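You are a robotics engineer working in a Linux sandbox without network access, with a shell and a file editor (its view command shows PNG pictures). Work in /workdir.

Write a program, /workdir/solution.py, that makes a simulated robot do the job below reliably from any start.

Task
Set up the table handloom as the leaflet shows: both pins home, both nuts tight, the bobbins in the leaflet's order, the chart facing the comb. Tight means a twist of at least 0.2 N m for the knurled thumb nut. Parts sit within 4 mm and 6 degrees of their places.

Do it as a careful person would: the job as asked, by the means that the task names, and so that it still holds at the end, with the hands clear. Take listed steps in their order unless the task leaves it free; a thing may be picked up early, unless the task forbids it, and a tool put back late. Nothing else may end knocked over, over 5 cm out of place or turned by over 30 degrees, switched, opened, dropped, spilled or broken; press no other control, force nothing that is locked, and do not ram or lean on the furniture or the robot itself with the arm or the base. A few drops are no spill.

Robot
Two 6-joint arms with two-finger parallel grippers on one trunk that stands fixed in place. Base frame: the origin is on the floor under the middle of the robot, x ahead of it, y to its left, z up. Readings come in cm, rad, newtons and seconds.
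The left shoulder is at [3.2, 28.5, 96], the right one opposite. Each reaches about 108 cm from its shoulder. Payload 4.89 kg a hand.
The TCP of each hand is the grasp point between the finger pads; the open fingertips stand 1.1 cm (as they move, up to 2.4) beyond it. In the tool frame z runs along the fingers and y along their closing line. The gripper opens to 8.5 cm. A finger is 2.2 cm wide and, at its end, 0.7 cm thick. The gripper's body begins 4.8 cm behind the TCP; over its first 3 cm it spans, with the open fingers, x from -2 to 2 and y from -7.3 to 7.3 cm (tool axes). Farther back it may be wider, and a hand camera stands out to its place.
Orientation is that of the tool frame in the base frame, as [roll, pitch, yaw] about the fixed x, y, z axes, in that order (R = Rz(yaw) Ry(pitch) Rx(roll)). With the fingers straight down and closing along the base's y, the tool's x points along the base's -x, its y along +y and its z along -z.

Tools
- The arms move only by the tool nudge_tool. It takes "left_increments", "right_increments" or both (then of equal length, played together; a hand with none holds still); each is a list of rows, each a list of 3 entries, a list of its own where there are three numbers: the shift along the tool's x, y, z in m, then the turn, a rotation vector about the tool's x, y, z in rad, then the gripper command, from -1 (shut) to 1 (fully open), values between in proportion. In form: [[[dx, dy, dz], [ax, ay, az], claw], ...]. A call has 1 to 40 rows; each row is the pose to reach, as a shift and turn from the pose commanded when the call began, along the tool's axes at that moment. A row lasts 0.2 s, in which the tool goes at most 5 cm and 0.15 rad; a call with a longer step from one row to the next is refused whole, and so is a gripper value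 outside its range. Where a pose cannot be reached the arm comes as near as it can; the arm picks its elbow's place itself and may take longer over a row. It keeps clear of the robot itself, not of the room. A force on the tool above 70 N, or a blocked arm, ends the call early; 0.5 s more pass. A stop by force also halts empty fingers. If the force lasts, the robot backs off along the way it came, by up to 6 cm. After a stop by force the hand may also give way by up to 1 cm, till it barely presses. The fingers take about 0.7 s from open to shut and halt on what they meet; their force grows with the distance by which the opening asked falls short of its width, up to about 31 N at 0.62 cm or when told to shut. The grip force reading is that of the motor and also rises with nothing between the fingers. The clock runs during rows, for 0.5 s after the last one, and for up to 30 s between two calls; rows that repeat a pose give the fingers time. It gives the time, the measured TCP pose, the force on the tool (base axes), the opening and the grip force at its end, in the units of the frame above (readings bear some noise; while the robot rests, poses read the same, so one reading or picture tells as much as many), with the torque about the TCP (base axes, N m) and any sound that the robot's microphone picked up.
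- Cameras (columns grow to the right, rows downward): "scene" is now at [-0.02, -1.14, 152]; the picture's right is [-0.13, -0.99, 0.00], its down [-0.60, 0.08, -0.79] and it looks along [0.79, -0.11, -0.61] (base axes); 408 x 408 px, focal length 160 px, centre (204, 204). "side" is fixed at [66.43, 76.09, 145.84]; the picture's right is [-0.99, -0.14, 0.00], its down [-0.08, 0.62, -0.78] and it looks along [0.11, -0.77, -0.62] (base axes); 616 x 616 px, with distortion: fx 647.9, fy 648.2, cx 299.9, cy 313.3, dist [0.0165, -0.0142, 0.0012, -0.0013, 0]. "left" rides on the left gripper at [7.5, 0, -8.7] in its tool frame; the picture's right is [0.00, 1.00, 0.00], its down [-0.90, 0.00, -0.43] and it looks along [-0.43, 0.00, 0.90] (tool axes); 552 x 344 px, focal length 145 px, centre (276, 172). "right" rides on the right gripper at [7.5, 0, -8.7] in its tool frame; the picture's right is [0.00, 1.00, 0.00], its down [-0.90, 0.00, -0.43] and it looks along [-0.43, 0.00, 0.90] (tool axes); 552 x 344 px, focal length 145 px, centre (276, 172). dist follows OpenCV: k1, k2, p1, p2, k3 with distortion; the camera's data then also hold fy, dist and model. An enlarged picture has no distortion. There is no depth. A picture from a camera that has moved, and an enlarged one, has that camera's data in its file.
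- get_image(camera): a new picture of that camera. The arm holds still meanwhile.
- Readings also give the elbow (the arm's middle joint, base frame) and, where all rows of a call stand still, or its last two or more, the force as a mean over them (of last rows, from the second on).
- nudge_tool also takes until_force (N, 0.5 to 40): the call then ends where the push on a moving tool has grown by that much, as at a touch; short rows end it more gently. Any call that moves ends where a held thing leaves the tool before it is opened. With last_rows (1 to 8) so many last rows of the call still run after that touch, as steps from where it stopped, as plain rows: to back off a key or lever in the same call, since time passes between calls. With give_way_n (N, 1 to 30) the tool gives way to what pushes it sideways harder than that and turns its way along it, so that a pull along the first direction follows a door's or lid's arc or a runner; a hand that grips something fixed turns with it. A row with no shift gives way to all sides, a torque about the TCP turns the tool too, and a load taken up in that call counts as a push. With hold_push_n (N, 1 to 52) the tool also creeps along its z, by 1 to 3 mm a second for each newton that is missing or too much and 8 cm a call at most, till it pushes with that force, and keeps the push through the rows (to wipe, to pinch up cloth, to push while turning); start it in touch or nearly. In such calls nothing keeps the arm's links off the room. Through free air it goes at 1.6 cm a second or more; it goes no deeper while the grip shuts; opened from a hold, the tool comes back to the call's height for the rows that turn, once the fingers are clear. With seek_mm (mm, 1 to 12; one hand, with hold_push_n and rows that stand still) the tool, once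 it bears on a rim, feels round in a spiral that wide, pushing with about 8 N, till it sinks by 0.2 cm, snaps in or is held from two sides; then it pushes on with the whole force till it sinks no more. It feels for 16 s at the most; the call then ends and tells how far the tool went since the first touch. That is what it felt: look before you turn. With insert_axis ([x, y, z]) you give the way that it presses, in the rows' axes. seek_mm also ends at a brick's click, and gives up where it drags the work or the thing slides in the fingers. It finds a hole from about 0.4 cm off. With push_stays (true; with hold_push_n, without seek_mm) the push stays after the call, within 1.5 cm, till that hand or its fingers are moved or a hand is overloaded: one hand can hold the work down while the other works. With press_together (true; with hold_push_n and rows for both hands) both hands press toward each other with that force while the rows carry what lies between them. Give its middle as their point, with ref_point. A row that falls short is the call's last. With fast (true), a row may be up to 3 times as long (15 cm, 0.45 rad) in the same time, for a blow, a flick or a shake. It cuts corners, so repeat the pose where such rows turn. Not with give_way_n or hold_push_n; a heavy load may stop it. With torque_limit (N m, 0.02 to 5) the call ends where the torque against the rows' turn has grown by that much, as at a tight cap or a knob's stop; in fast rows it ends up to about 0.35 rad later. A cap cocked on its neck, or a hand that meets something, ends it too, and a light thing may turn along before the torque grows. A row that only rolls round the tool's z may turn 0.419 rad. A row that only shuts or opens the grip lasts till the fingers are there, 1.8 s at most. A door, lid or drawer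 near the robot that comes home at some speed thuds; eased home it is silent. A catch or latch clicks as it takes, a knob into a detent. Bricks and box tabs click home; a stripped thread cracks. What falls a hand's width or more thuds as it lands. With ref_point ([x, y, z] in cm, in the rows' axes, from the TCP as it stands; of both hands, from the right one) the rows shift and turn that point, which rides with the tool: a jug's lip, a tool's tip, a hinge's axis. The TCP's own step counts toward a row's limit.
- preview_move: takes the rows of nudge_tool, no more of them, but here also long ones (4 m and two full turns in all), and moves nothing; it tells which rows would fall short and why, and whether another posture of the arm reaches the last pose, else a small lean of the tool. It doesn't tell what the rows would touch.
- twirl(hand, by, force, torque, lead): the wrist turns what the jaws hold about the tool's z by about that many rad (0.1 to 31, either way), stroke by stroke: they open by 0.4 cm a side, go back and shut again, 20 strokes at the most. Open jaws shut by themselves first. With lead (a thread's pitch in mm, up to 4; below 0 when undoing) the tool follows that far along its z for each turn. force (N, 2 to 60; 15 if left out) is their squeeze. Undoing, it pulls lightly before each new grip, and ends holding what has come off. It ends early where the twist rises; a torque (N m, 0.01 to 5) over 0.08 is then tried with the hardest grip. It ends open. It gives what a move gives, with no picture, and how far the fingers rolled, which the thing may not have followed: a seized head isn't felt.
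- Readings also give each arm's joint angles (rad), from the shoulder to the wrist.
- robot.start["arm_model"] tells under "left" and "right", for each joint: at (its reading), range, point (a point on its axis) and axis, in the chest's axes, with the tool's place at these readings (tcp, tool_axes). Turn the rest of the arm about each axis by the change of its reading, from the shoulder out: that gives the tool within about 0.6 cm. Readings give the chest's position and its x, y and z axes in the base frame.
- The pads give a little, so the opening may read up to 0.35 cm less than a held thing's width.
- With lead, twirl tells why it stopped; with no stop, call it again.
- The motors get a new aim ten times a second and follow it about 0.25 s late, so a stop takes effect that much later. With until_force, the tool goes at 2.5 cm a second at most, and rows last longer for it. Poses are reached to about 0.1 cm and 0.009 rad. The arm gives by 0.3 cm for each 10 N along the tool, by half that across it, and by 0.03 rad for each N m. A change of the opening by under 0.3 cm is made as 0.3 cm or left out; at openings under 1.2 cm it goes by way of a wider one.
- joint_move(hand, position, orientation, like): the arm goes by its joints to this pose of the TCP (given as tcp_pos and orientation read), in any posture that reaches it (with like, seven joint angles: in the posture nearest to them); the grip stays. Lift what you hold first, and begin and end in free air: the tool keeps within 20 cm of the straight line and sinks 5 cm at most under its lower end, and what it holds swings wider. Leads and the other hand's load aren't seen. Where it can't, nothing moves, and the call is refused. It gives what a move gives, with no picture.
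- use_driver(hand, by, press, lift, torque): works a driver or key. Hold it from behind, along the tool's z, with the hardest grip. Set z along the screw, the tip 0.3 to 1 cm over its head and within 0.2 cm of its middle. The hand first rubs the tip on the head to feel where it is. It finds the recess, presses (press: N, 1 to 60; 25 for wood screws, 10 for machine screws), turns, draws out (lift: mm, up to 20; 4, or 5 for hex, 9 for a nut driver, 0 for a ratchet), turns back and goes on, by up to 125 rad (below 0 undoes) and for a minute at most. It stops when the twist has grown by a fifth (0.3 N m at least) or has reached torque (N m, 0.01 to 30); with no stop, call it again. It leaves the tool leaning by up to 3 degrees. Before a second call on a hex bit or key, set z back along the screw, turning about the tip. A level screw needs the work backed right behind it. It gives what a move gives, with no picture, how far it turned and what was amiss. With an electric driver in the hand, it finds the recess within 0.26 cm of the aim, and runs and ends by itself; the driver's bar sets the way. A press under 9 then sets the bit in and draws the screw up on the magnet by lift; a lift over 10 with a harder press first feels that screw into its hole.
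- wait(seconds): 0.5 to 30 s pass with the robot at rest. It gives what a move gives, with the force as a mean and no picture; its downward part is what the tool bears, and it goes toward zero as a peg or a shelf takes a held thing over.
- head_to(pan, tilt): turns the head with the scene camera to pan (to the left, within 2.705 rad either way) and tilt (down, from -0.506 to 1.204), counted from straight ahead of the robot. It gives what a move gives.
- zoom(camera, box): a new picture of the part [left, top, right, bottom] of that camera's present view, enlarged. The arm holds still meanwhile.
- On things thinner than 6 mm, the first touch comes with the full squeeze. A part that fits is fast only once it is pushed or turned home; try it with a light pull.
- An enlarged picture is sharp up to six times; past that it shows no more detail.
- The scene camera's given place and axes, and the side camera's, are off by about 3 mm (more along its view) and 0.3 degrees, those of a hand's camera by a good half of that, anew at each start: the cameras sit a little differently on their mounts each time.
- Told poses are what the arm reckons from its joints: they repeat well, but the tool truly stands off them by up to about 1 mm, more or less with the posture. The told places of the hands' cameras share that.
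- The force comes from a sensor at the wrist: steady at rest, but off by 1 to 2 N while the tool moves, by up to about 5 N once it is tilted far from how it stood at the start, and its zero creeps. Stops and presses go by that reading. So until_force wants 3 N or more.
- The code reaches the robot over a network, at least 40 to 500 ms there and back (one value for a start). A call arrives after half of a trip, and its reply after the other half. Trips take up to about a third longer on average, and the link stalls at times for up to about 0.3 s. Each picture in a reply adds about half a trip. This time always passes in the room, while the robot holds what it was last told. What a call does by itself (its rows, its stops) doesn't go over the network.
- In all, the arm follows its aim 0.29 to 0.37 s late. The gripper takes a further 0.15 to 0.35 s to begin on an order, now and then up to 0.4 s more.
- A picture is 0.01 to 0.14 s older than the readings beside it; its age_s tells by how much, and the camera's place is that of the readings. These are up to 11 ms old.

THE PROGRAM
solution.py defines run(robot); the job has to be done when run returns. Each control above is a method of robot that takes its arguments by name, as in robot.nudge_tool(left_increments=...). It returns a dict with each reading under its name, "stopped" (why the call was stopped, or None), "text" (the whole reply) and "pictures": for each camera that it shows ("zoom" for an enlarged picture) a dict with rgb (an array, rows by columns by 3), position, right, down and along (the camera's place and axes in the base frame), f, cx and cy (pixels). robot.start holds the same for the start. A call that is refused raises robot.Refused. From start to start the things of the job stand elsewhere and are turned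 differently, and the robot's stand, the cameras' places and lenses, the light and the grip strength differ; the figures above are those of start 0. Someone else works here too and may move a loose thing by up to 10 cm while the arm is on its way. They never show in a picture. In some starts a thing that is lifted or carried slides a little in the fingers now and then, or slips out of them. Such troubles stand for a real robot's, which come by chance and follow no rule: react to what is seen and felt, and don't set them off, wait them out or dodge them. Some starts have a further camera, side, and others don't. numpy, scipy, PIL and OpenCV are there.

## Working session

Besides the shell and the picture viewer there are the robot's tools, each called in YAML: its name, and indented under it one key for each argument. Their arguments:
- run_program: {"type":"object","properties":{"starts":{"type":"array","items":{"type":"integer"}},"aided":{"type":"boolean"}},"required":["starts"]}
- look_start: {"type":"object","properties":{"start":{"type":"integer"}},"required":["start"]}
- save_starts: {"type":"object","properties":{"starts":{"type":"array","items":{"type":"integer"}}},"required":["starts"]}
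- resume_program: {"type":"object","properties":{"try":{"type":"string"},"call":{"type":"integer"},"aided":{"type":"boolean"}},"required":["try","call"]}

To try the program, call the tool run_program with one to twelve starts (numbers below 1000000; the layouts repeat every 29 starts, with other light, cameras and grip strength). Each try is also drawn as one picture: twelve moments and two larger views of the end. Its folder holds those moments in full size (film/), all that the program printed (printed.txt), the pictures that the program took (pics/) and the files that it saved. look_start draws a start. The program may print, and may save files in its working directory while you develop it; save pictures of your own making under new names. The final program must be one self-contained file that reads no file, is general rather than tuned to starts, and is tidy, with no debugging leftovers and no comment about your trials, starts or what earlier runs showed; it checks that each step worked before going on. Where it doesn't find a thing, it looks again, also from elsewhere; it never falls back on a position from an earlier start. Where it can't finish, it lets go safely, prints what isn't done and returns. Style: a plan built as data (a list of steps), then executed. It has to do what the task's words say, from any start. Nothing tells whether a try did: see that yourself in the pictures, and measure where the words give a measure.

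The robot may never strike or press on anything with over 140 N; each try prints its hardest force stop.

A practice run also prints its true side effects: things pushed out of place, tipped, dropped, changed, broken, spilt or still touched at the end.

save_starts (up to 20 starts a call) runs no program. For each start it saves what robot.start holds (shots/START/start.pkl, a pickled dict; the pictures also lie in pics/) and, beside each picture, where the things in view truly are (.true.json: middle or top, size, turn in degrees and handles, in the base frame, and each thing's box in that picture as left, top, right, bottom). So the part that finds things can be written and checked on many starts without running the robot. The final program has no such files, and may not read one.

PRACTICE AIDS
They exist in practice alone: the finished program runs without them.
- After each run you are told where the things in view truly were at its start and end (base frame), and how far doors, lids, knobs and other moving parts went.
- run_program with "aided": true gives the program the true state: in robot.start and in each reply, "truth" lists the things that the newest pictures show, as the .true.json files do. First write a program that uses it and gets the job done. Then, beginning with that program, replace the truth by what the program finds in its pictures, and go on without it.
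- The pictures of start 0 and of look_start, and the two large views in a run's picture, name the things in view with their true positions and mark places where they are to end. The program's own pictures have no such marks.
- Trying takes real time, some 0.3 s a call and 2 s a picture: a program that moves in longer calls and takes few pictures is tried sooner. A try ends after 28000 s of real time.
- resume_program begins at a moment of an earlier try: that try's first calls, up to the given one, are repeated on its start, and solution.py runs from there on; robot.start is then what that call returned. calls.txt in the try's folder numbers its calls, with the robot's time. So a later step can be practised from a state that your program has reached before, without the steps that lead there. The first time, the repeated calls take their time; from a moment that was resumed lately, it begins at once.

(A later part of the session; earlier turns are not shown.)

```bash
cd /workdir && cat src/c_vision.py src/d_arm.py
```

```text
# ---------------------------------------------------------------- pictures and model fitting
# A spread is the doubt in a pose: three shifts (cm) and three turns (degrees), in the axes of its anchor.

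ON_TABLE = (0.6, 0.6, 0.08, 0.3, 0.3, 3)
ON_GROUND = (0.6, 0.6, 0.02, 0.3, 0.3, 3)
ON_LOOM = (0.06, 0.06, 0.04, 0.5, 0.5, 0.7)
IN_HAND = (0.15, 0.05, 0.15, 0.4, 0.8, 0.5)
ROLLED = (0.15, 0.05, 0.15, 1.5, 0.8, 5)
SLID = (0.4, 0.05, 0.4, 0.5, 4, 0.5)
STANDING = (0.3, 0.3, 0.1, 0.12, 0.12, 0.5)
FLAT = (0.6, 0.6, 0.003, 0.01, 0.01, 3)
ASTRAY = (0.6, 0.6, 0.6, 4, 4, 4)
LEVEL = (0.6, 0.6, 0.6, 0.3, 0.3, 4)
HAND_CAMERA = (0.2, 0.2, 0.2, 0.2, 0.2, 0.2)
CALIBRATED = (0.001, 0.001, 0.001, 0.15, 0.15, 0.1)
HEAD_CAMERA = (0.4, 0.4, 0.6, 0.35, 0.35, 0.35)
FAINT, DIRECTIONS = 0.3, 10


def astray(kind):
    """The spread for a thing that may lie anyhow; a small one shows its tilt too poorly, and is taken as level."""
    return LEVEL if kind.shape.reach < 3 else ASTRAY


class Body:
    """A pose that fitting may move; it rides on its anchor, if it has one."""

    def __init__(self, pose, spread=ASTRAY, shape=None, name='', kind=None):
        self.shape, self.name, self.kind = shape, name, kind
        self.support, self.shown, self.colour, self.elusive = 0.0, 0.0, None, False
        self.way_in, self.origin, self.goal = (3 * Z,), None, None
        self.put(pose, spread)

    @property
    def frame(self):
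        return self.anchor.pose if self.anchor else np.eye(4)

    @property
    def pose(self):
        return self.frame @ self.local

    @property
    def middle(self):
        return carry(self.pose, self.shape.middle)

    def put(self, pose, spread, anchor=None, pivot=None):
        self.anchor, self.spread = anchor, np.r_[spread[:3], np.radians(spread[3:])]
        self.pivot = pivot if pivot is not None else self.shape.middle if self.shape else np.zeros(3)
        self.local = self.prior = inverse(self.frame) @ pose

    def chain(self):
        return [self] + (self.anchor.chain() if self.anchor else [])

    def drift(self):
        return np.r_[carry(self.local, self.pivot) - carry(self.prior, self.pivot),
                     to_twist(self.local @ inverse(self.prior))[3:]]

    def follow(self):
        """Lets the expected pose of a loose thing follow it along the table, at the same height and tilt."""
        x, y, _, _, _, yaw = self.drift()
        pivot = carry(self.prior, self.pivot)
        self.prior = shift(*pivot + (x, y, 0)) @ turn(Z, math.degrees(yaw)) @ shift(*-pivot) @ self.prior

    def nudge(self, twist):
        pivot = carry(self.local, self.pivot)
        self.local = shift(*pivot) @ from_twist(twist) @ shift(*-pivot) @ self.local


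def told_pose(picture):
    axes = np.column_stack([picture['right'], picture['down'], picture['along']])
    return rigid(picture['position'], Rotation.from_matrix(axes).as_matrix())


def joined(tiles, axis):
    """Pictures set edge to edge, each as bright as the one before."""
    whole = np.float32(tiles[0])
    for tile in map(np.float32, tiles[1:]):
        gain = np.median((whole.take(-1, axis) + 10) / (tile.take(0, axis) + 10))
        whole = np.concatenate([whole, gain * tile], axis)
    return whole


class Camera:
    """A camera on the head or on a hand; its mount is how it truly sits against its told place."""

    def __init__(self, robot, name, spread, carrier=None):
        picture = robot.start['pictures'][name]
        self.robot, self.name, self.focal = robot, name, picture['f']
        self.size = np.array(np.shape(picture['rgb'])[1::-1])
        self.place, self.mount = Body(np.eye(4)), Body(np.eye(4), spread)
        self.place.put(told_pose(picture), spread, carrier)

    def picture(self, points, zoom=1):
        """The part of the view that holds these points, in as many tiles as it takes to enlarge it by zoom."""
        local = carry(inverse(self.place.pose), points)
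        pixels = np.clip(self.focal * local[:, :2] / np.maximum(local[:, 2:], 1) + self.size / 2, 0, self.size)
        span = np.ptp(pixels, axis=0)
        tile = self.size * np.clip((span / self.size).max(), 1 / 6, 1 / zoom)
        columns, rows = counts = np.ceil(span / tile - 0.05).astype(int).clip(1)
        corner = np.clip(pixels.min(0) + (span - counts * tile) / 2, 0, self.size - counts * tile)
        corners = [corner + tile * (column, row) for row in range(rows) for column in range(columns)]
        tiles = [self.robot.zoom(camera=self.name, box=np.r_[at, at + tile].tolist())['pictures']['zoom'] for at in corners]
        strips = [joined([each['rgb'] for each in tiles[row * columns:][:columns]], 1) for row in range(rows)]
        return dict(tiles[0], rgb=joined(strips, 0))


class View:
    """A picture, its camera's mount, and the robot's own limbs as they stood in it."""

    def __init__(self, picture, mount, limbs):
        self.told, self.mount, self.limbs = told_pose(picture), mount, limbs
        self.focal, self.centre = picture['f'], np.array([picture['cx'], picture['cy']]) - 0.5
        self.tone = cv2.GaussianBlur(np.sqrt(picture['rgb'] + 6), (0, 0), 0.8)
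        self.size = np.array(self.tone.shape[1::-1])

    @property
    def pose(self):
        return self.told @ self.mount.pose

    def project(self, points):
        pose = self.pose
        local = (points - pose[:3, 3]) @ pose[:3, :3]
        return self.focal * local[..., :2] / np.maximum(local[..., 2:], 0.5) + self.centre

    def inside(self, pixels, border=3):
        return ((pixels > border) & (pixels < self.size - 1 - border)).all(-1)

    def sample(self, pixels):
        grid = pixels.reshape(len(pixels), -1, 2).astype(np.float32)
        values = cv2.remap(self.tone, grid, None, cv2.INTER_LINEAR, borderMode=cv2.BORDER_REPLICATE)
        return values.reshape(pixels.shape[:-1] + (-1,))

    def uncovered(self, points, others):
        free = self.inside(self.project(points))
        for shape, pose in self.limbs + [(other.shape, other.pose) for other in others]:
            back = inverse(pose)
            free[free] = ~shape.hides(carry(back, points[free]), carry(back, self.pose[:3, 3]))
        return free

    def outline(self, shape, pose):
        """The shape's edge points (own frame) that face the camera, and their normals in the picture."""
        eye = self.pose[:3, 3]
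        points, directions = shape.outline(carry(inverse(pose), eye))
        step = self.project(carry(pose, points + 0.01 * directions)) - self.project(carry(pose, points))
        keep = np.linalg.norm(step, axis=1) * np.linalg.norm(carry(pose, points) - eye, axis=1) > 0.002 * self.focal
        return points[keep], unit(step[keep])[:, ::-1] * (1, -1)

    def edges_near(self, pixels, normals, span):
        """Offsets along each normal (pixels) and strengths of the four clearest edges within the span."""
        steps = np.arange(-math.ceil(span) - 2, math.ceil(span) + 3)
        line = pixels[:, None] + steps[None, :, None] * normals[:, None]
        beside = normals[:, None, ::-1] * (1, -1)
        profile = sum(self.sample(line + offset * beside) for offset in (-1.5, 0, 1.5)) / 3
        slope = np.linalg.norm(profile[:, 2:] - profile[:, :-2], axis=2) / 2
        before, middle, after = slope[:, :-2], slope[:, 1:-1], slope[:, 2:]
        peaks = np.where((middle >= before) & (middle > after), middle, 0)
        offsets = steps[2:-2] + 0.5 * (before - after) / np.minimum(before - 2 * middle + after, -1e-6)
        best = np.argsort(-peaks, axis=1)[:, :4]
        return np.take_along_axis(offsets, best, 1), np.take_along_axis(peaks, best, 1)


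def rarity(normals):
    """Weights that let a thing's few short edges count beside its many long ones."""
    return 1 / (((normals @ normals.T) ** 8).sum(1) + 8)


class Sighting:
    """The edges of one thing in one view, matched to edges of the picture."""

    def __init__(self, view, thing, others):
        self.view, self.thing = view, thing
        points, normals = view.outline(thing.shape, thing.pose)
        keep = view.uncovered(carry(thing.pose, points), [other for other in others if other is not thing])
        self.points, self.normals = points[keep], normals[keep]
        self.scale = view.focal / np.linalg.norm(carry(thing.pose, self.points) - view.pose[:3, 3], axis=1)

    def match(self, slack):
        self.pixels = self.view.project(carry(self.thing.pose, self.points))
        self.width = np.maximum(slack * self.scale, 1.0)
        self.offsets, strength = self.view.edges_near(self.pixels, self.normals, min(2.5 * self.width.max(), 60))
        self.trust = strength ** 2 / (strength ** 2 + FAINT ** 2)

    def misses(self):
        """For each edge point: how far the picture's edge lies off (pixels) and how well it fits."""
        moved = ((self.view.project(carry(self.thing.pose, self.points)) - self.pixels) * self.normals).sum(1)
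        miss = self.offsets - moved[:, None]
        weight = self.trust * np.exp(-0.5 * (miss / self.width[:, None]) ** 2)
        share = weight ** 2 / (np.sum(weight ** 2, axis=1, keepdims=True) + 1e-12)
        return (share * miss).sum(1), weight.max(1)

    def slopes(self, free):
        """How the edge points move along their normals for a twist of each free body."""
        camera, points = self.view.pose, carry(self.thing.pose, self.points)
        local = carry(inverse(camera), points)
        lateral = (self.normals * local[:, :2]).sum(1) / local[:, 2]
        pull = self.view.focal / local[:, 2:] * np.column_stack([self.normals, -lateral]) @ camera[:3, :3].T
        movers = [(body, 1, body.frame, carry(body.pose, body.pivot)) for body in self.thing.chain()]
        slopes = np.zeros((len(points), len(free), 6))
        for body, sign, frame, pivot in movers + [(self.view.mount, -1, self.view.told, carry(camera, self.view.mount.pivot))]:
            if body in free:
                slopes[:, free.index(body)] = sign * np.hstack([pull @ frame[:3, :3],
                                                                np.cross(points - pivot, pull) @ frame[:3, :3]])
        return slopes.reshape(len(points), -1)


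def adjust(free, seen, views, others, slacks=(0.3, 0.15, 0.08, 0.04)):
    """Moves the free bodies till the edges of the seen things lie on those of the pictures.

    Of each seen thing, shown then tells how much is in view, and support what share of that the pictures bear out."""
    for body in free:
        if body.shape and not body.anchor:
            body.follow()
    stiffness = np.concatenate([body.spread for body in free]) ** -2
    for stage, slack in enumerate(slacks):
        if stage % 2 == 0:
            sightings = [Sighting(view, thing, others) for thing in seen for view in views]
            sightings = [sighting for sighting in sightings if len(sighting.points)]
        for sighting in sightings:
            sighting.match(slack)
        for _ in range(4):
            matrix, vector = np.diag(stiffness), -stiffness * np.concatenate([body.drift() for body in free])
            for sighting in sightings:
                (miss, weight), slopes = sighting.misses(), sighting.slopes(free)
                weighted = slopes.T * weight / ((0.1 * sighting.scale) ** 2 + 2)
                matrix, vector = matrix + weighted @ slopes, vector + weighted @ miss
            for body, twist in zip(free, np.linalg.solve(matrix, vector).reshape(-1, 6)):
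                body.nudge(twist)
    for thing in seen:
        own = [(rarity(each.normals), each.misses()[1]) for each in sightings if each.thing is thing]
        thing.shown = sum(share.sum() for share, _ in own)
        thing.support = sum(share @ weight for share, weight in own) / (thing.shown + 0.2)
    return sightings


def tint_of(tone):
    return -np.diff(np.log(tone), axis=-1)


def stain(tint, tints):
    """From 0 to 1, how much farther a tint lies from the nearest of these than light and camera account for."""
    distances = [np.linalg.norm(tint - np.float32(each), axis=-1) for each in tints] or [0 * tint[..., 0]]
    return np.clip((np.min(distances, axis=0) - 0.05) / 0.12, 0, 1)


class EdgeMap:
    """For each direction, how much more than by chance an edge runs within reach (pixels) of each place of a view.

    A last layer counts against the places that have none of the tints sought."""

    def __init__(self, view, reach, known, tints):
        self.view, self.pool = view, max(1, round(reach / 1.5))
        unexplained = np.ones(view.tone.shape[:2], np.float32)
        for thing in known:
            cv2.fillConvexPoly(unexplained, cv2.convexHull(np.int32(view.project(carry(thing.pose, thing.shape.skin)))), 0.3)
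        gx, gy = (cv2.Sobel(view.tone, cv2.CV_32F, *order, scale=1 / 8) for order in ((1, 0), (0, 1)))
        cosine, sine = (gx * gx - gy * gy).sum(2), 2 * (gx * gy).sum(2)
        power = np.hypot(cosine, sine)
        layers, window = [], np.ones((2 * round(reach) + 1,) * 2, np.uint8)
        for angle in np.arange(DIRECTIONS) * 2 * math.pi / DIRECTIONS:
            hit = np.maximum(2 * (cosine * math.cos(angle) + sine * math.sin(angle)) - power, 0) / (power + FAINT ** 2)
            hit = cv2.dilate(hit, window)[::self.pool, ::self.pool]
            layers.append(np.pad((hit - cv2.blur(hit, (21, 21))) * unexplained[::self.pool, ::self.pool], 1))
        stains = cv2.erode(stain(tint_of(view.tone), tints), window)
        layers.append(-np.pad(stains[::self.pool, ::self.pool], 1, constant_values=0.5 * bool(tints)))
        self.height, self.layers = len(layers[0]), np.vstack(layers)

    def echo(self, shape, pose, offsets):
        """How well the shape's edges are borne out when it is shifted from the pose by each offset."""
        points, normals = self.view.outline(shape, pose)
        weights = np.cumsum(rarity(normals[::3]).repeat(3)[:len(normals)])
        chosen = np.searchsorted(weights, (np.arange(48) + 0.5) / 48 * weights[-1])
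        layer = np.round(np.arctan2(normals[chosen, 1], normals[chosen, 0]) / math.pi * DIRECTIONS) % DIRECTIONS
        points, layer = np.vstack([points[chosen], shape.core[:10]]), np.r_[layer, [DIRECTIONS] * 10]
        back = inverse(self.view.pose)
        x, y, depth = np.float32(carry(back @ pose, points).T[:, :, None]) + np.float32(back[:3, :3] @ offsets.T)[:, None]
        scale, (cx, cy) = self.view.focal / self.pool / np.maximum(depth, 1), np.float32(self.view.centre / self.pool + 1)
        rows = np.clip(scale * y + cy, 0, self.height - 1) + np.float32(self.height * layer[:, None])
        return cv2.remap(self.layers, scale * x + cx, rows, cv2.INTER_NEAREST).mean(0)


def ways_to_lie(kind, rests, yaws, step):
    """The poses that differ by more than step, each with the thing's middle over the origin and its foot at zero."""
    poses, marks = [], np.full((1, len(kind.keys), 3), 1e3)
    keys = np.array([carry(twin, kind.keys) for twin in kind.twins])
    for rest in rests:
        rest = shift(*-carry(rest, kind.shape.middle)[:2], -carry(rest, kind.shape.skin)[:, 2].min()) @ rest
        for pose in (turn(Z, yaw) @ rest for yaw in yaws):
            if np.linalg.norm(carry(pose, keys)[:, None] - marks, axis=-1).max(-1).min() > step:
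                poses.append(pose)
                marks = np.vstack([marks, carry(pose, keys[:1])])
    return poses


def ways_to_sprawl(kind, step):
    """As ways_to_lie, but for a thing that has come down on others: rolled anyhow round its length, and sloping."""
    lying = swing(np.eye(3)[np.argmax(kind.shape.high - kind.shape.low)], X)
    steepest, slope = 30 if kind in (UPRIGHT, RAIL) else 80, min(20, math.degrees(step / kind.shape.reach))
    slopes = sorted(np.arange(-(steepest // slope), steepest / slope) * slope, key=abs)
    rests = ways_to_lie(kind, [turn(Y, pitch) @ roll @ lying for pitch in slopes for roll in spins(X, 30)], [0], step / 2)
    return [pose for rest in rests for pose in ways_to_lie(kind, [rest], range(0, 360, 2), step)]


def likely_poses(kind, poses, low, high, step, views, known, count):
    """Of these poses, shifted all over the box from low to high, the count that the views bear out best."""
    middle = (low + high) / 2
    maps = [EdgeMap(view, 0.5 + 0.55 * step * view.focal / np.linalg.norm(middle - view.pose[:3, 3]), known, kind.tints)
            for view in views]
    tiles = [np.array_split(np.arange(start, end, step), math.ceil((end - start) / 32)) for start, end in zip(low[:2], high)]
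    heights = np.linspace(low[2], high[2], 1 + round((high[2] - low[2]) / 0.7))
    ranked = []
    for xs, ys in itertools.product(*tiles):
        places = np.stack(np.meshgrid(xs, ys, heights), -1).reshape(-1, 3)
        centre = places.mean(0)
        for pose in poses:
            score = sum(each.echo(kind.shape, shift(*centre) @ pose, places - centre) for each in maps)
            for _ in range(min(count, 3 + 2000 // len(poses))):
                best = score.argmax()
                ranked.append((score[best], shift(*places[best]) @ pose))
                score[np.abs(places[:, :2] - places[best, :2]).max(1) < 1.5] = -np.inf
    found = []
    for _, pose in sorted(ranked, key=lambda pair: -pair[0]):
        if len(found) < count and all(misplacement(kind, pose, other) > min(2, 0.5 * kind.shape.reach) for other in found):
            found.append(pose)
    return found


# ---------------------------------------------------------------- the arms

DOWN = rigid(axes=np.diag([-1.0, 1.0, -1.0]))
LENS = rigid((7.5, 0, -8.7), np.array([[0, -0.902, -0.431], [1, 0, 0], [0, -0.431, 0.902]]))
UPPER_ARM, FOREARM, WRIST_ASIDE, WRIST_LINK, HAND_LENGTH = 42.5, 39.2, 13.4, 10.0, 24.2
Posture = namedtuple('Posture', 'elbow pitch sway roll forearm wrist')


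def strain(posture):
    """A cost that grows as the arm nears its full stretch or the ends of its wrist's range."""
    excess = (0.8 - posture.elbow, 0.55 - posture.elbow, abs(posture.sway) - 0.8, abs(posture.roll) - 2.2)
    return np.maximum(excess, 0) @ (2, 8, 2, 1)


def tool_axes(yaw=0.0, lean=0.0):
    """Fingers down with the camera toward the robot, then leant to point ahead and turned to the left."""
    return turn(Z, yaw) @ turn(Y, -lean) @ DOWN


@functools.cache
def hand_shape(gap):
    half, tip, crank = gap / 2, fingertip(gap), 0.8 * (1 - gap / WIDEST) - 0.12
    knee = np.array([3.7, -8.4]) + 3.17 * np.array([math.cos(crank), math.sin(crank)])
    pad = [(half, tip), (half + 0.7, tip), (half + 0.7, tip - 3.75), (half, tip - 3.75)]
    backing = [(half + 0.7, tip - 0.4), (half + 1.25, tip - 0.8), (half + 1.3, tip - 3.75), (half + 0.7, tip - 3.75)]
    linkage = [(half + 0.1, tip - 3.75), (half + 1.4, tip - 3.7), (half + 3.2, tip - 4.7), knee + (0.1, 0.3),
               knee - (0.1, 0.6), (3, -9.5), (0.6, -7.8)]
    shape = Shape(0.3).box((-1.9, 1.9), (-3.9, 3.9), (-10, -4.8), False)
    for side, (wide, outline) in itertools.product((-1, 1), ((1.1, pad), (0.75, backing), (1.95, linkage))):
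        shape.slab((-wide, wide), [(side * y, z) for y, z in outline], False)
    shape.solid(carry(LENS, list(itertools.product((-1.5, 1.5), (-1.5, 1.5), (-2.8, -0.6)))), False)
    shape.box((3.5, 7), (-1, 1), (-12.5, -9.6), False).box((-5.5, -3), (-2.2, 2.2), (-12.4, -8), False)
    shape.spacing = 1.0
    return shape.round(0 * Z, Z, [(-20, 3.9), (-8.5, 3.9)]).round(0 * Z, Z, [(-31, 5), (-20, 4.5)]).finish()


def pads_shape():
    """The edges of the wide open finger pads that the hand's own camera sees."""
    shape = Shape(0.1).box((-1.9, 1.9), (-3.9, 3.9), (-10, -4.8), False)
    for inner, outer in ((4.27, 4.87), (-4.27, -4.87)):
        shape.line((-1.1, inner, -1.4), (-1.1, inner, 0.95))
        shape.line((-0.95, inner, 1.1), (0.95, inner, 1.1))
        shape.line((1.1, 1.02 * inner, 1.2), (1.1, 0.98 * outer, 1.2))
        shape.line((1.1, outer, 0.6), (1.1, outer, 1.1))
    return shape.finish()


FOREARM_SHAPE = Shape(2).round(0 * Z, Z, [(-6, 6.5), (FOREARM + 4, 5)]).finish()
WRIST_SHAPE = (Shape(2).round(0 * Z, Z, [(-WRIST_LINK - 6, 5), (0, 5)])
               .round(-WRIST_LINK * Z, Y, [(-WRIST_ASIDE - 5, 5), (0, 5)]).finish())


class Arm:
    """One arm: its readings, its reach, its moves and its camera."""

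    def __init__(self, robot, name, side):
        self.robot, self.name, self.side = robot, name, side
        self.root = np.array([6.0, 42.0 * side, 96.0])
        self.hand, self.load, self.claw, self.grasp, self.tare = Body(np.eye(4)), None, 1.0, 0.0, 0.0
        self.read(robot.start)
        self.camera = Camera(robot, name, HAND_CAMERA, self.hand)

    @property
    def pose(self):
        return self.hand.local

    @property
    def grip(self):
        return Grip(inverse(self.load.local), self.gap, 0.0)

    @property
    def has_dropped(self):
        return self.load is not None and self.gap < min(0.4 * self.grasp, 0.3)

    def read(self, reply):
        axes = Rotation.from_euler('xyz', reply[f'{self.name}_orientation']).as_matrix()
        self.hand.local = rigid(reply[f'{self.name}_tcp_pos'], axes)
        self.gap = float(np.clip(reply[f'{self.name}_finger_gap'], 0, WIDEST))
        self.lift, self.stopped = reply[f'{self.name}_contact_force'][2], reply.get('stopped')
        return reply

    def posture(self, tool):
        """The elbow-up posture that gives a tool pose, or None if it lies too near a limit."""
        centre = tool[:3, 3] - HAND_LENGTH * tool[:3, 2] - self.root
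        radius = math.hypot(centre[0], centre[1])
        if radius < 2 * WRIST_ASIDE:
            return None
        bearing = math.atan2(centre[1], centre[0]) + self.side * math.asin(WRIST_ASIDE / radius)
        plane = np.array([[math.cos(bearing), math.sin(bearing), 0], [-math.sin(bearing), math.cos(bearing), 0], Z])
        (out, _, up), axes = plane @ centre, plane @ tool[:3, :3]
        slant = math.atan2(-axes[2, 2], axes[0, 2]) % (2 * math.pi)
        link = np.array([math.sin(slant), 0, math.cos(slant)])
        out, up = out - WRIST_LINK * link[0], up - WRIST_LINK * link[2]
        elbow = math.acos(np.clip((out ** 2 + up ** 2 - UPPER_ARM ** 2 - FOREARM ** 2) / (2 * UPPER_ARM * FOREARM), -1, 1))
        lift = math.atan2(out, up) - math.atan2(FOREARM * math.sin(elbow), UPPER_ARM + FOREARM * math.cos(elbow))
        pitch = (lift + elbow + math.pi - slant) % (2 * math.pi) - math.pi / 2
        sway, roll = math.asin(np.clip(axes[1, 2], -1, 1)), self.side * math.atan2(-link @ axes[:, 1], -link @ axes[:, 0])
        if not (0.28 < elbow < 2.6 and -0.9 < pitch < 3.6 and abs(sway) < 1.25 and abs(roll) < 2.9):
            return None
        frame = rigid(self.root, plane.T)
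        forearm = frame @ shift(UPPER_ARM * math.sin(lift), 0, UPPER_ARM * math.cos(lift)) @ turn(Y, math.degrees(lift + elbow))
        across = -self.side * Y
        wrist = frame @ rigid(plane @ centre, np.column_stack([np.cross(across, link), across, link]))
        return Posture(elbow, pitch, sway, roll, forearm, wrist)

    def limbs(self, tool=None, gap=None):
        """The shapes and poses of the hand, wrist and forearm."""
        tool = self.pose if tool is None else tool
        posture = self.posture(tool)
        links = [(WRIST_SHAPE, posture.wrist), (FOREARM_SHAPE, posture.forearm)] if posture else []
        return [(hand_shape(round(5 * (self.gap if gap is None else gap)) / 5), tool)] + links

    def move(self, waypoints, pace=4.0, rest=0, **options):
        """Goes through tool poses, easing in and out of each, at most pace cm a row."""
        poses, base = [], self.pose
        for start, end in itertools.pairwise([base] + list(waypoints)):
            distance, angle = gap_between(start, end)
            count = math.ceil(1.5 * max(distance / pace, angle / 7.5, 0.1))
            poses += [blend(start, end, share ** 2 * (3 - 2 * share)) for share in np.arange(1, count + 1) / count]
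        poses += poses[-1:] * rest
        while poses:
            twists = [to_twist(inverse(base) @ pose) for pose in poses[:40]]
            twists = list(itertools.takewhile(lambda twist: np.linalg.norm(twist[3:]) < 2.8, twists))
            rows = [[(twist[:3] / 100).tolist(), twist[3:].tolist(), self.claw] for twist in twists]
            reply = self.read(self.robot.nudge_tool(**{f'{self.name}_increments': rows}, **options))
            base, poses = poses[len(rows) - 1], [] if self.stopped else poses[len(rows):]
        if self.load and self.stopped and self.gap < self.grasp - 0.5:
            self.gap = max(self.robot.wait(seconds=1.5)[f'{self.name}_finger_gap'], 0)
        if self.has_dropped:
            raise Trouble(f'the {self.load.name} slipped out of the fingers')
        return reply

    def set_gap(self, gap):
        self.claw = min(2 * gap / WIDEST - 1, 1.0)
        self.move([self.pose], rest=3)

    def seek(self, way):
        """Presses the held part lightly along a way and feels round with it till it sinks into an opening."""
        self.move([self.pose], rest=1, hold_push_n=9, seek_mm=4, insert_axis=(way @ self.pose[:3, :3]).tolist())

    def twirl(self, angle, torque, lead):
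        """Screws the thing between the fingers in by one stroke; gives the angle (rad) that they rolled."""
        reply = self.read(self.robot.twirl(hand=self.name, by=angle, torque=torque, lead=lead))
        self.claw = 2 * self.gap / WIDEST - 1
        return reply['fingers rolled']
```

```bash
cd /workdir && cat src/e_bench.py
```

```text
# ---------------------------------------------------------------- the bench: what is where, and ways through it

TABLE_TOP = 74.0
OPENING, SNUG, AMPLE, CROSSING, SWEEP = 1.4, 0.6, 0.6, 15, 57
BACK_OFF, LOOK_OFF = shift(z=-3), shift(-2.5, 0, -6)
EASY_AIM = tool_axes(lean=15)[:3, 2]
CUBE = np.array(list(itertools.product((-1, 1), repeat=3)))
ROOM_SHAPE = Shape(50).box((30, 160), (-110, 110), (-8, 0), False).box((106, 160), (-110, 110), (50, 90), False).finish()


def cheapest(options, surcharge):
    """Of (cost, option) pairs, the one whose cost and surcharge together are about the least."""
    best = (math.inf, None)
    for cost, option in sorted(options, key=lambda pair: pair[0]):
        if cost + 0.15 >= best[0]:
            break
        best = min(best, (cost + surcharge(option), option), key=lambda pair: pair[0])
    return best


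def stand_off(arm, tool):
    """Where the hand waits and looks before it closes in; nearer to the shoulder if the arm is too short."""
    poses = [shift(*pull * unit(arm.root - tool[:3, 3])) @ tool @ LOOK_OFF for pull in (0, 2, 4)]
    return next(filter(arm.posture, poses), poses[-1])


def stride(start, end):
    distance, angle = gap_between(start, end)
    return math.hypot(distance, angle / 5)


def gates(arm, tool):
    """Poses above a tool pose, drawn back toward the shoulder, and leant or turned for a longer reach."""
    outward = unit((tool[:3, 3] - arm.root) * (1, 1, 0))
    axes = rigid(axes=tool[:3, :3])
    leanings = [axes, turn(np.cross(outward, Z), 20) @ axes, tool_axes(heading(outward), 25)]
    return [tool @ shift(z=-back) for back in (6, 14)] + [
        shift(*tool[:3, 3] + rise * Z - pull * outward) @ leaning
        for rise, pull, leaning in itertools.product((5, 11, 18, 26), (0, 12), leanings)]


class Bench:
    """The two arms and everything that has been found on the table."""

    def __init__(self, robot):
        self.robot = robot
        self.arms = [Arm(robot, 'left', 1), Arm(robot, 'right', -1)]
        self.head = Camera(robot, 'scene', HEAD_CAMERA)
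        self.surroundings = Body(shift(z=TABLE_TOP), shape=ROOM_SHAPE, name='table and shelf')
        self.things, self.lost, self.eluded, self.tried = [], [], [], []
        self.loom, self.wanted, self.achieved = {}, None, set()

    @property
    def base(self):
        return self.loom['base']

    def all(self, kind):
        return [thing for thing in self.things if thing.kind is kind]

    def spare(self, kind):
        return [thing for thing in self.all(kind) if thing not in self.loom.values()]

    def lose(self, thing):
        """Notes that a thing is not where it was thought to be."""
        self.things.remove(thing)
        self.loom = {name: part for name, part in self.loom.items() if part is not thing or name == 'base'}
        self.lost.append(thing)

    def other(self, arm):
        return self.arms[arm is self.arms[0]]

    def holder(self, part):
        return next((arm for arm in self.arms if arm.load is part), None)

    def obstacles(self, *ignored):
        return [(thing.shape, thing.pose) for thing in [self.surroundings] + self.things if thing not in ignored]

    @staticmethod
    def room(movers, obstacles, enough):
        for shape, pose in movers:
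            back = inverse(pose)
            for other, place in obstacles:
                enough = shape.room(other, back @ place, enough)
        return enough

    def room_around(self, arm, tool, enough):
        """The room, up to enough, that an arm and its load would have in a tool pose."""
        load = [(arm.load.shape, tool @ arm.load.local)] if arm.load else []
        return self.room(arm.limbs(tool) + load, self.obstacles(arm.load) + self.other(arm).limbs(), enough)

    def route(self, arm, target, margin):
        """The shortest clear way to a tool pose through gates above both ends, or None.

        The room that is asked for grows to the margin with the distance from the ends."""
        ends = [arm.pose, target]

        def is_free(tool):
            need = min(margin, 0.25 * min(gap_between(tool, end)[0] for end in ends) - 0.15)
            return self.room_around(arm, tool, need) >= need

        def is_clear(start, end):
            tools = [blend(start, end, share) for share in np.linspace(0, 1, 2 + int(stride(start, end) / 1.5))]
            postures = [arm.posture(tool) for tool in tools[1:]]
            return (all(postures) and all(abs(one.roll - two.roll) < 1 for one, two in itertools.pairwise(postures))
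                    and all(map(is_free, tools[:0:-4])) and all(map(is_free, tools[1:])))

        nodes = ends + [gate for end in ends for gate in gates(arm, end) if arm.posture(gate) and is_free(gate)]
        queue, routes = [(0.0, 0.0, 0, 0)], {}
        while queue and 1 not in routes:
            _, spent, node, before = heapq.heappop(queue)
            if node not in routes and (node == 0 or is_clear(nodes[before], nodes[node])):
                routes[node] = routes[before] + [nodes[node]] if node else []
                for onward in set(range(len(nodes))) - set(routes):
                    cost = spent + stride(nodes[node], nodes[onward]) + 3
                    heapq.heappush(queue, (cost + 1.5 * stride(nodes[onward], target), cost, onward, node))
        return routes.get(1)

    def back_out(self, arm):
        """Feels the hand out of a tight place, by the straight way that has the most room."""
        def roominess(end):
            return sum(self.room_around(arm, blend(arm.pose, end, share), 1) for share in (0.15, 0.3, 0.5, 0.75, 1))

        ways = [arm.pose @ shift(z=-6)] + [shift(*6 * unit(way)) @ arm.pose for way in (Z, Z - X, -X, Z + Y, Z - Y)]
        arm.move([max(filter(arm.posture, ways), key=roominess, default=ways[0])], pace=0.5, until_force=8)

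    def travel(self, arm, target):
        if stride(arm.pose, target) < 0.2:
            return
        route = self.route(arm, target, 1.8) or self.route(arm, target, 0.7)
        if not route and self.room_around(arm, arm.pose, 2) < 2:
            self.back_out(arm)
            route = self.route(arm, target, 0.7)
        if not route:
            raise Trouble(f'the {arm.name} hand has no clear way')
        arm.move(route)
        if not arm.stopped and gap_between(arm.pose, target)[0] > 0.25:
            arm.move([target], pace=1.0)
        if gap_between(arm.pose, target)[0] > 0.6:
            raise Trouble(f'the {arm.name} hand did not arrive ({arm.stopped})')

    def lookout(self, arm):
        """Where an idle hand waits, with its camera on the loom."""
        x, y = self.base.pose[:2, 3]
        return shift(x - 17, y + 40 * arm.side, TABLE_TOP + 32) @ turn(X, -30 * arm.side) @ tool_axes(lean=15)

    def park(self, arm):
        if gap_between(arm.pose, self.lookout(arm))[0] > 3:
            self.travel(arm, self.lookout(arm))

    def limbs(self):
        return [limb for arm in self.arms for limb in arm.limbs()]

    def look(self, arm, regions):
        """Pictures of each region by the working hand's camera."""
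        return [View(arm.camera.picture(region), arm.camera.mount, self.limbs()) for region in regions]

    def watch(self, arm, region):
        """Pictures of a region by the idle hand's camera and the head's, with mounts that a fit may shift."""
        return [View(camera.picture(region), Body(camera.mount.pose, HAND_CAMERA), self.limbs())
                for camera in (self.other(arm).camera, self.head)]


def around(points, margin):
    return (np.reshape(points, (-1, 1, 3)) + margin * CUBE).reshape(-1, 3)


def extent(thing, margin):
    return around(carry(thing.pose, thing.shape.middle + CUBE * (thing.shape.high - thing.shape.middle)), margin)


class Stop:
    """A pose in which a part is taken or left, and the offsets by which it comes there.

    A part that is to be screwed on wants a plumb hand that can roll either way from the loom's y."""

    def __init__(self, bench, part, pose, way=(3 * Z,), opening=OPENING, screwed=False, blockers=(), ignored=()):
        self.bench, self.part, self.pose, self.way, self.opening = bench, part, pose, way, opening
        self.screwed, self.blockers, self.ignored, self.known = screwed, list(blockers), ignored, {}
        self.poses = pose @ np.array(spins(Z, 180) if screwed else part.kind.twins)

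    def awkwardness(self, grip):
        """For each way round that the part may lie, how far the tool is from hanging easily."""
        tools = self.poses @ grip.pose
        lean = np.arccos(np.clip(tools[:, :3, 2] @ EASY_AIM, -1, 1))
        return np.where(self.screwed & (tools[:, 2, 2] > -0.995), np.inf, (lean / 0.7) ** 2 + 0.4 * (1 + tools[:, 0, 0]))

    def hindrance(self, arm, grip, pose):
        """What speaks against a grip here: little room, a strained arm, and having been tried in vain before."""
        tool, opened = pose @ grip.pose, min(grip.width + self.opening, WIDEST)
        stations = [(at, opened, [(self.part.shape, pose)]) for at in (tool, tool @ BACK_OFF, stand_off(arm, tool))]
        stations += [(shift(*offset) @ tool, grip.width, []) for offset in [0 * Z, *self.way]]
        postures = [arm.posture(station[0]) for station in stations]
        postures += [arm.posture(tool @ BACK_OFF @ turn(Z, roll)) for roll in (-SWEEP, SWEEP) if self.screwed]
        if not all(postures) or arm.side * (self.bench.base.middle[1] - tool[1, 3]) > CROSSING:
            return math.inf
        obstacles, room = self.bench.obstacles(self.part, *self.ignored) + self.blockers, AMPLE
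        for station, gap, part in stations:
            room = self.bench.room(arm.limbs(station, gap), obstacles + part, room)
            if room < 0.1:
                return math.inf
        return 2 * (AMPLE - room) + max(map(strain, postures)) + 0.7 * sum(stride(tool, other) < 2.5 for other in self.bench.tried)

    def best(self, arm, grip):
        """The cost of this grip here, and the part's pose that goes with it."""
        key = (arm.name, grip.pose.tobytes())
            self.known[key] = cheapest(zip(self.awkwardness(grip), self.poses), lambda pose: self.hindrance(arm, grip, pose))


def best_hold(holds, stops):
    """Of (arm, grip) pairs, the easiest one that serves at all these stops, or None."""
    def surcharge(hold):
        total = 0.0
        for stop in stops:
            total += stop.best(*hold)[0] - stop.awkwardness(hold[1]).min() if total < math.inf else 0
        return total

    return cheapest([(hold[1].cost + sum(stop.awkwardness(hold[1]).min() for stop in stops), hold) for hold in holds],
                    surcharge)[1]
```

```bash
cd /workdir && cat src/f_survey.py
```

```text
# ---------------------------------------------------------------- finding the kit and reading the leaflet

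FIXTURES = (BASE, HOLDER, RACK, LEAFLET)
PARTS = ((UPRIGHT, 2, HOLDER), (CHART, 1, HOLDER), (COMB, 1, HOLDER), (BOBBIN, 6, HOLDER), (PIN, 2, HOLDER),
         (NUT, 2, HOLDER), (RAIL, 1, RACK), (BEAM, 2, RACK), (ROD, 2, RACK))
TABLE_LOW, TABLE_HIGH = np.array([55, -75, TABLE_TOP]), np.array([126, 60, TABLE_TOP])
OVERLOOKS = ((78, 27, 0, 10), (70, 38, -25, 20), (82, 18, 20, 15))
COARSE, WIDE = (0.6, 0.3, 0.15, 0.08), (0.8, 0.5, 0.3, 0.15, 0.08, 0.06)
PRINT_SURE, CERTAIN, SURE, FAIR, DOUBTFUL = 0.62, 0.56, 0.45, 0.4, 0.3
SUNK = 0.33


def overlook(arm, number):
    x, y, yaw, lean = OVERLOOKS[number]
    return shift(x, y * arm.side, TABLE_TOP + 36) @ tool_axes(yaw * arm.side, lean)


def calibrate(bench):
    """Finds how each hand's camera sits on its mount by where it sees the open fingers, against two backgrounds."""
    for arm in bench.arms:
        pads, mount, views = Body(np.eye(4), shape=pads_shape()), arm.camera.mount, []
        for tool in (arm.pose, overlook(arm, 0)):
            bench.travel(arm, tool)
            views.append(View(arm.camera.picture(around(carry(arm.pose, pads.shape.edges[:, :3]), 0.7)), mount, []))
            views[-1].told = inverse(arm.pose) @ views[-1].told
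        adjust([mount], [pads], views, [], (0.3, 0.2, 0.15, 0.08, 0.06, 0.04))
        if pads.support > DOUBTFUL:
            mount.put(mount.pose, CALIBRATED, pivot=carry(inverse(LENS), Z))
        else:
            mount.put(np.eye(4), HAND_CAMERA)
    bench.achieved.add('calibrated')


def overview(bench, number):
    """Pictures of the whole table from both hands, held high over it, and from the head."""
    for arm in bench.arms:
        bench.travel(arm, overlook(arm, number))
    shots = [(arm.camera, 3, [(x, y * arm.side, TABLE_TOP) for x in (56, 102) for y in (-12, 62)]) for arm in bench.arms]
    shots.append((bench.head, 4, [(x, y, TABLE_TOP + z) for x, z in ((62, 0), (120, 26)) for y in (-52, 48)]))
    return [View(camera.picture(region, zoom), camera.mount, bench.limbs()) for camera, zoom, region in shots]


def depth_under_ground(bench, thing):
    """How far a thing reaches under the top of the table or the floor of a tray."""
    points = carry(thing.pose, thing.shape.skin)
    feet, ground = points * (1, 1, 0) + (TABLE_TOP + TRAY_FLOOR / 2) * Z, np.full(len(points), TABLE_TOP)
    for tray in bench.all(HOLDER) + bench.all(RACK):
        ground += TRAY_FLOOR * (tray.shape.clearance(carry(inverse(tray.pose), feet)) < -0.25)
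    return (ground - points[:, 2]).max()


def settle(bench, thing, views):
    """Fits a loose thing; a part that sinks into the ground in this is set on it and fitted again."""
    adjust([thing], [each for each in bench.things if thing in each.chain()] or [thing], views, bench.things, COARSE)
    if thing.kind not in FIXTURES and (depth := depth_under_ground(bench, thing)) > 0.2:
        thing.put(shift(z=depth) @ thing.pose, ON_GROUND)
        adjust([thing], [thing], views, bench.things, COARSE)
        thing.put(thing.pose, astray(thing.kind))


def fitted(bench, kind, poses, spread, views):
    """Things of a kind fitted from these first guesses, the best borne out first."""
    things = [Body(pose, spread, kind.shape, kind.name, kind) for pose in poses]
    for thing in things:
        settle(bench, thing, views)
    return sorted(things, key=lambda thing: -thing.support)


def check_stock(bench, views):
    """Fits the loose things anew; gives up for lost those that the pictures do not bear out or that eluded a hand."""
    for thing in [thing for thing in bench.things if not thing.anchor]:
        settle(bench, thing, views)
        if thing.elusive:
            bench.eluded.append(thing)
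        if thing.elusive or thing.support < min(DOUBTFUL, 0.4 * thing.shown):
            bench.lose(thing)


def find_fixtures(bench, views):
    """Finds the base, the trays and the leaflet, which all face the robot, and sets the cameras roughly by them."""
    found = []
    for kind in FIXTURES:
        if not bench.all(kind):
            poses = ways_to_lie(kind, kind.rests, range(-125, -54), 1.0)
            guesses = likely_poses(kind, poses, TABLE_LOW, TABLE_HIGH, 1.0, views, bench.things, 6)
            found.append(fitted(bench, kind, guesses, FLAT, views)[0])
            bench.things.append(found[-1])
    if found:
        mounts = [] if 'aligned' in bench.achieved else [view.mount for view in views]
        adjust(found + mounts, found, views, bench.things, WIDE)
    bench.things = [thing for thing in bench.things if thing not in found or thing.support > DOUBTFUL]
    for base in set(bench.all(BASE)) & set(found):
        base.put(base.pose, STANDING)
        bench.loom['base'] = base
        for part in set(bench.loom.values()) - {base}:
            part.anchor = base


def housings(bench, kind):
    """The poses that a part has in a pocket of the tray, or in a seat to which a lost one was on its way."""
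    pockets = [tray.pose @ shift(x, y, TRAY_FLOOR) for tray in bench.all(HOLDER) for name, x, y in POCKETS if name == kind.name]
    return pockets + [thing.goal for thing in bench.lost if thing.kind is kind and thing.goal is not None]


def askew(pose):
    """The poses of a chart that has dropped into a slot with one corner only."""
    return [pose @ shift(x=side * (reach - 4)) @ turn(Y, -side * heading((8 - reach, SLOT_TOP - PLATE_TOP))) @ shift(x=4 * side)
            for side in (-1, 1) for reach in (1, 2.5, 4)]


def as_sought(bench, kind):
    """The kind, and if it has no tints of its own, with those of its lost bobbins."""
    lost = [thing.colour[:2] for thing in bench.lost if thing.kind is kind is BOBBIN]
    return kind._replace(tints=lost) if lost and bench.wanted is not None else kind


def guesses_for(bench, kind, tray, count, views):
    """Batches of poses in which a missing part may be, the likeliest batch first."""
    def search(poses, step, low, high, foot, top):
        low, high = (np.clip(corner, TABLE_LOW, TABLE_HIGH) + height * Z for corner, height in ((low, foot), (high, top)))
        others = [thing for thing in bench.things if thing.kind not in (BASE, HOLDER, RACK)]
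        guesses = likely_poses(as_sought(bench, kind), poses, low, high, step, views, others, count + 6 + len(poses) // 200)
        return guesses, astray(kind) if top > foot else ON_TABLE

    lost = [thing for thing in bench.lost if thing.kind is kind]
    known = [pose for thing in lost for pose in (thing.origin, thing.pose) if pose is not None]
    known += [pose for slot in housings(bench, kind) if lost and kind is CHART for pose in askew(slot)]
    yield known + housings(bench, kind), astray(kind) if lost else ON_TABLE
    step = 0.7 if kind.shape.reach > 6 else 0.45
    poses = ways_to_lie(kind, kind.rests, range(360), step)
    for thing in lost:
        yield search(poses, step, thing.middle - 14, thing.middle + 14, 0, PLATE_TOP)
    for each in bench.all(tray):
        if tray is HOLDER:
            yield search(poses, step, each.middle - 16, each.middle + 16, TRAY_FLOOR, TRAY_FLOOR)
        else:
            yield search(poses, step, each.middle - (16, 32, 0), each.middle + (16, 20, 0), 0, TRAY_RIM)
    yield search(poses, step, TABLE_LOW, TABLE_HIGH, 0, PLATE_TOP)
    for thing in lost[-count:] or bench.all(tray):
        yield search(ways_to_sprawl(kind, 1.5 * step), 1.5 * step, thing.middle - 14, thing.middle + 14, 0, 2.8)


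def is_plausible(bench, part):
    """Whether a part in this pose would have something under it, and be housed or sunk into nothing."""
    others = [thing for thing in [bench.surroundings] + bench.things if thing.kind is not RACK or part.shape.reach < 10]
    if any(math.dist(carry(pose, part.shape.middle), part.middle) < 1 for pose in housings(bench, part.kind)):
        others = bench.all(part.kind)
    elif bench.room([(part.shape, shift(z=-1) @ part.pose)], bench.obstacles(), 0.2) >= 0.2:
        return False
    poses = [(other.shape, inverse(other.pose) @ part.pose) for other in others]
    return all(min(shape.room(part.shape, pose, 0), shape.clearance(carry(pose, part.shape.core)).min()) > -SUNK
               for shape, pose in poses)


def hue(view, points, others):
    """The colour that a view shows at those of the points that nothing covers: two tints and a lightness."""
    points = points[view.uncovered(points, others)]
    if len(points) < 8:
        return np.full(3, np.nan)
    tone = np.median(view.sample(view.project(points)), axis=0)
    return np.r_[tint_of(tone), 0.4 * np.log(tone).mean()]


def ring(radius):
    return np.array([radius * carry(spin, X) for spin in spins(Z, 20)])


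def facing(view, part, normal):
    """How squarely a view looks at the side of a part that has this normal: from 1 down to -1 for its back."""
    return unit(view.pose[:3, 3] - part.middle) @ part.pose[:3, :3] @ normal


def half_turn(axis, point):
    return shift(*point) @ turn(axis, 180) @ shift(*-point)


def is_printed(bench, chart, view):
    """Whether the side of the chart that is in view bears the print."""
    field = carry(chart.pose, [(x, 0, z) for x in np.arange(-2.5, 3, 0.5) for z in np.arange(3, 9, 0.5)])
    return np.std(tint_of(view.sample(view.project(field)))[..., 0]) > 0.1


def is_bored(bench, nut, view):
    """Whether the end of the nut that is in view has the hole; None where a lit wall of the hole might hide it."""
    squareness, others = facing(view, nut, Z), [thing for thing in bench.things if thing is not nut]
    end = NUT_HEIGHT * (squareness > 0) * Z
    inner, outer = (hue(view, carry(nut.pose, end + ring(radius)), others)[2] for radius in (0.28, 0.52))
    if outer - inner > 0.12:
        return True
    return False if abs(squareness) > 0.75 and np.isfinite(inner + outer) else None


def is_turned_over(bench, part, views):
    """Whether the print of a chart or the hole of a nut is seen on the other side than its model has it."""
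    normal, is_marked = (-Y, is_printed) if part.kind is CHART else (-Z, is_bored)
    for view in sorted(views, key=lambda each: -abs(facing(each, part, normal))):
        side = facing(view, part, normal)
        if abs(side) > 0.25 and (marked := is_marked(bench, part, view)) is not None:
            return marked != (side > 0)
    return False


def end_for_end(bench, chart, views):
    """The turn, if any, that makes the print and the margins of the chart fit clearly better upside down."""
    views = [view for view in views if facing(view, chart, -Y) > 0.25]
    others, fits = [thing for thing in bench.things if thing is not chart], []
    for flip in [np.eye(4)] + [half_turn(Y, height * Z) for height in (CHART_HEIGHT / 2, PRINT_MIDDLE)]:
        copy = Body(chart.pose @ flip, (0.3, 0.3, 0.3, 2, 2, 2), chart.shape)
        adjust([copy], [copy], views, others)
        fits.append((copy.support, inverse(chart.pose) @ copy.pose))
    support, flip = max(fits[1:], key=lambda fit: fit[0])
    return flip if support > max(fits[0][0] + 0.03, SURE) else None


def turn_right_way(bench, part, views):
    """Turns the model of a chart or a nut if the views show the thing the other way round; tells whether."""
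    def turn_by(flip):
        part.local, part.prior = part.local @ flip, part.prior @ flip
        part.pivot = carry(inverse(flip), part.pivot)

    before = part.local
    if part.kind in (CHART, NUT) and is_turned_over(bench, part, views):
        turn_by(half_turn(Z if part.kind is CHART else X, part.shape.middle))
    if part.kind is CHART and (flip := end_for_end(bench, part, views)) is not None:
        turn_by(flip)
    return part.local is not before


def appraise(bench, part, views):
    """Notes a candidate's colour, and gives its support, less for a wrong colour and for having eluded a hand.

    A fallen chart counts less too, for its plain outline fits many things by chance."""
    colours = [hue(view, carry(part.pose, part.shape.core), bench.things) for view in views]
    if np.isnan(colours).all():
        return 0.0
    part.colour = np.nanmedian(colours, axis=0)
    eluded = sum(thing.kind is part.kind and math.dist(thing.middle, part.middle) < 2 for thing in bench.eluded)
    doubt = 0.06 * min(eluded, 2) + 0.1 * (part.kind is CHART and part.pose[2, 2] < 0.9)
    return part.support - 0.4 * stain(part.colour[:2], as_sought(bench, part.kind).tints) - doubt


def enlist(bench, candidates, least, views):
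    """Counts the best of the (merit, part) candidates to the things on the bench, till there are enough of each kind."""
    for merit, part in sorted(candidates, key=lambda pair: 0.04 * (pair[1].pose[2, 2] < 0.9) - pair[0]):
        if merit > least and part.kind.name in missing(bench) and is_plausible(bench, part):
            turn_right_way(bench, part, views)
            bench.things.append(part)


def find_parts(bench, views, rounds=None):
    """Searches ever farther for the missing parts and takes the certain finds; gives all (merit, part) candidates."""
    searches = [(kind, itertools.islice(guesses_for(bench, kind, tray, count, views), rounds)) for kind, count, tray in PARTS]
    candidates = []
    while batches := [(kind, batch) for kind, search in searches if kind.name in missing(bench) and (batch := next(search, None))]:
        found = [part for kind, batch in batches for part in fitted(bench, kind, *batch, views) if part.support > SURE]
        candidates += [(appraise(bench, part, views), part) for part in found]
        enlist(bench, candidates, CERTAIN, views)
    return candidates


def read_leaflet(bench):
    """Reads the colours of the six bobbins, from left to right, off the leaflet's view from above."""
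    leaflet, = bench.all(LEAFLET)
    panel = around(carry(leaflet.pose, [on_plan(14 * a, 8 * b) for a, b in SQUARE]), 0.8)
    others, readings = [thing for thing in bench.things if thing is not leaflet], []
    for camera in [arm.camera for arm in bench.arms] + [bench.head]:
        view, copy = View(camera.picture(panel), camera.mount, bench.limbs()), Body(leaflet.pose, STANDING, leaflet.shape)
        adjust([copy], [copy], [view], others, COARSE)
        dots = [carry(copy.pose, [on_plan(peg + x, y) for x, y, _ in ring(0.85)]) for peg in PEG_XS]
        reading = np.array([hue(view, dot, others) for dot in dots])
        if copy.support > SURE and np.isfinite(reading).all():
            readings.append(reading)
    if readings:
        bench.wanted = np.median(readings, axis=0)


def bobbin_for(bench, peg):
    """The loose bobbin, if there is one, whose colour the leaflet shows on this peg."""
    if bench.wanted is None or not bench.spare(BOBBIN):
        return []
    seen = np.array([bobbin.colour for bobbin in bench.spare(BOBBIN)])
    cast = np.mean([bobbin.colour for bobbin in bench.all(BOBBIN)], axis=0) - bench.wanted.mean(0)
    pegs = [each for each in range(len(PEG_XS)) if f'bobbin {each + 1}' not in bench.loom]
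    rows, columns = linear_sum_assignment(((seen - cast - bench.wanted[pegs, None]) ** 2).sum(2))
    return [bench.spare(BOBBIN)[column] for row, column in zip(rows, columns) if pegs[row] == peg]


def aim_camera(bench, view, seen):
    """Fits a camera's mount from several tilts, and keeps the fit in which its view bears these things out best."""
    mount, start, fits = view.mount, view.mount.local, []
    for tilt, pan in itertools.product((0, -0.45, 0.45), repeat=2):
        mount.local = start @ turn(X, tilt) @ turn(Y, pan)
        adjust([mount], seen, [view], bench.things, (0.3, 0.15, 0.08))
        fits.append((sum(thing.support * thing.shown for thing in seen), mount.local))
    mount.local = max(fits, key=lambda fit: fit[0])[1]


def align_cameras(bench, views):
    """Turns the three cameras on their mounts till they agree on the parts that are found at a first glance."""
    find_parts(bench, views, 2)
    seen = [thing for thing in bench.things if thing.kind not in (HOLDER, RACK, LEAFLET)]
    aim_camera(bench, views[-1], seen)
    adjust(seen + [view.mount for view in views], seen, views, bench.things, (0.3, 0.2, 0.15, 0.08, 0.06, 0.04))
    bench.achieved.add('aligned')


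def missing(bench):
    counts = [(kind, 1) for kind in (BASE, LEAFLET)] + [(kind, count) for kind, count, _ in PARTS]
    return [kind.name for kind, count in counts if len(bench.all(kind)) < count]


def take_stock(bench):
    """Looks over the table from one place after another till nothing is missing; at last takes less certain finds."""
    candidates = []
    for arm in bench.arms:
        if arm.has_dropped:
            arm.load.put(arm.load.pose, ASTRAY)
            bench.lose(arm.load)
            arm.load = None
    for number in range(len(OVERLOOKS)):
        views = overview(bench, number)
        check_stock(bench, views)
        find_fixtures(bench, views)
        if 'aligned' not in bench.achieved and bench.all(BASE):
            align_cameras(bench, views)
        candidates += find_parts(bench, views)
        if bench.wanted is None and bench.all(LEAFLET):
            read_leaflet(bench)
        if not missing(bench) and bench.wanted is not None:
            break
    enlist(bench, candidates, SURE, views)
    if not missing(bench):
        bench.lost = []
    if not bench.all(BASE):
        raise Trouble('the base is nowhere to be seen')
    bench.achieved.add('surveyed')
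```

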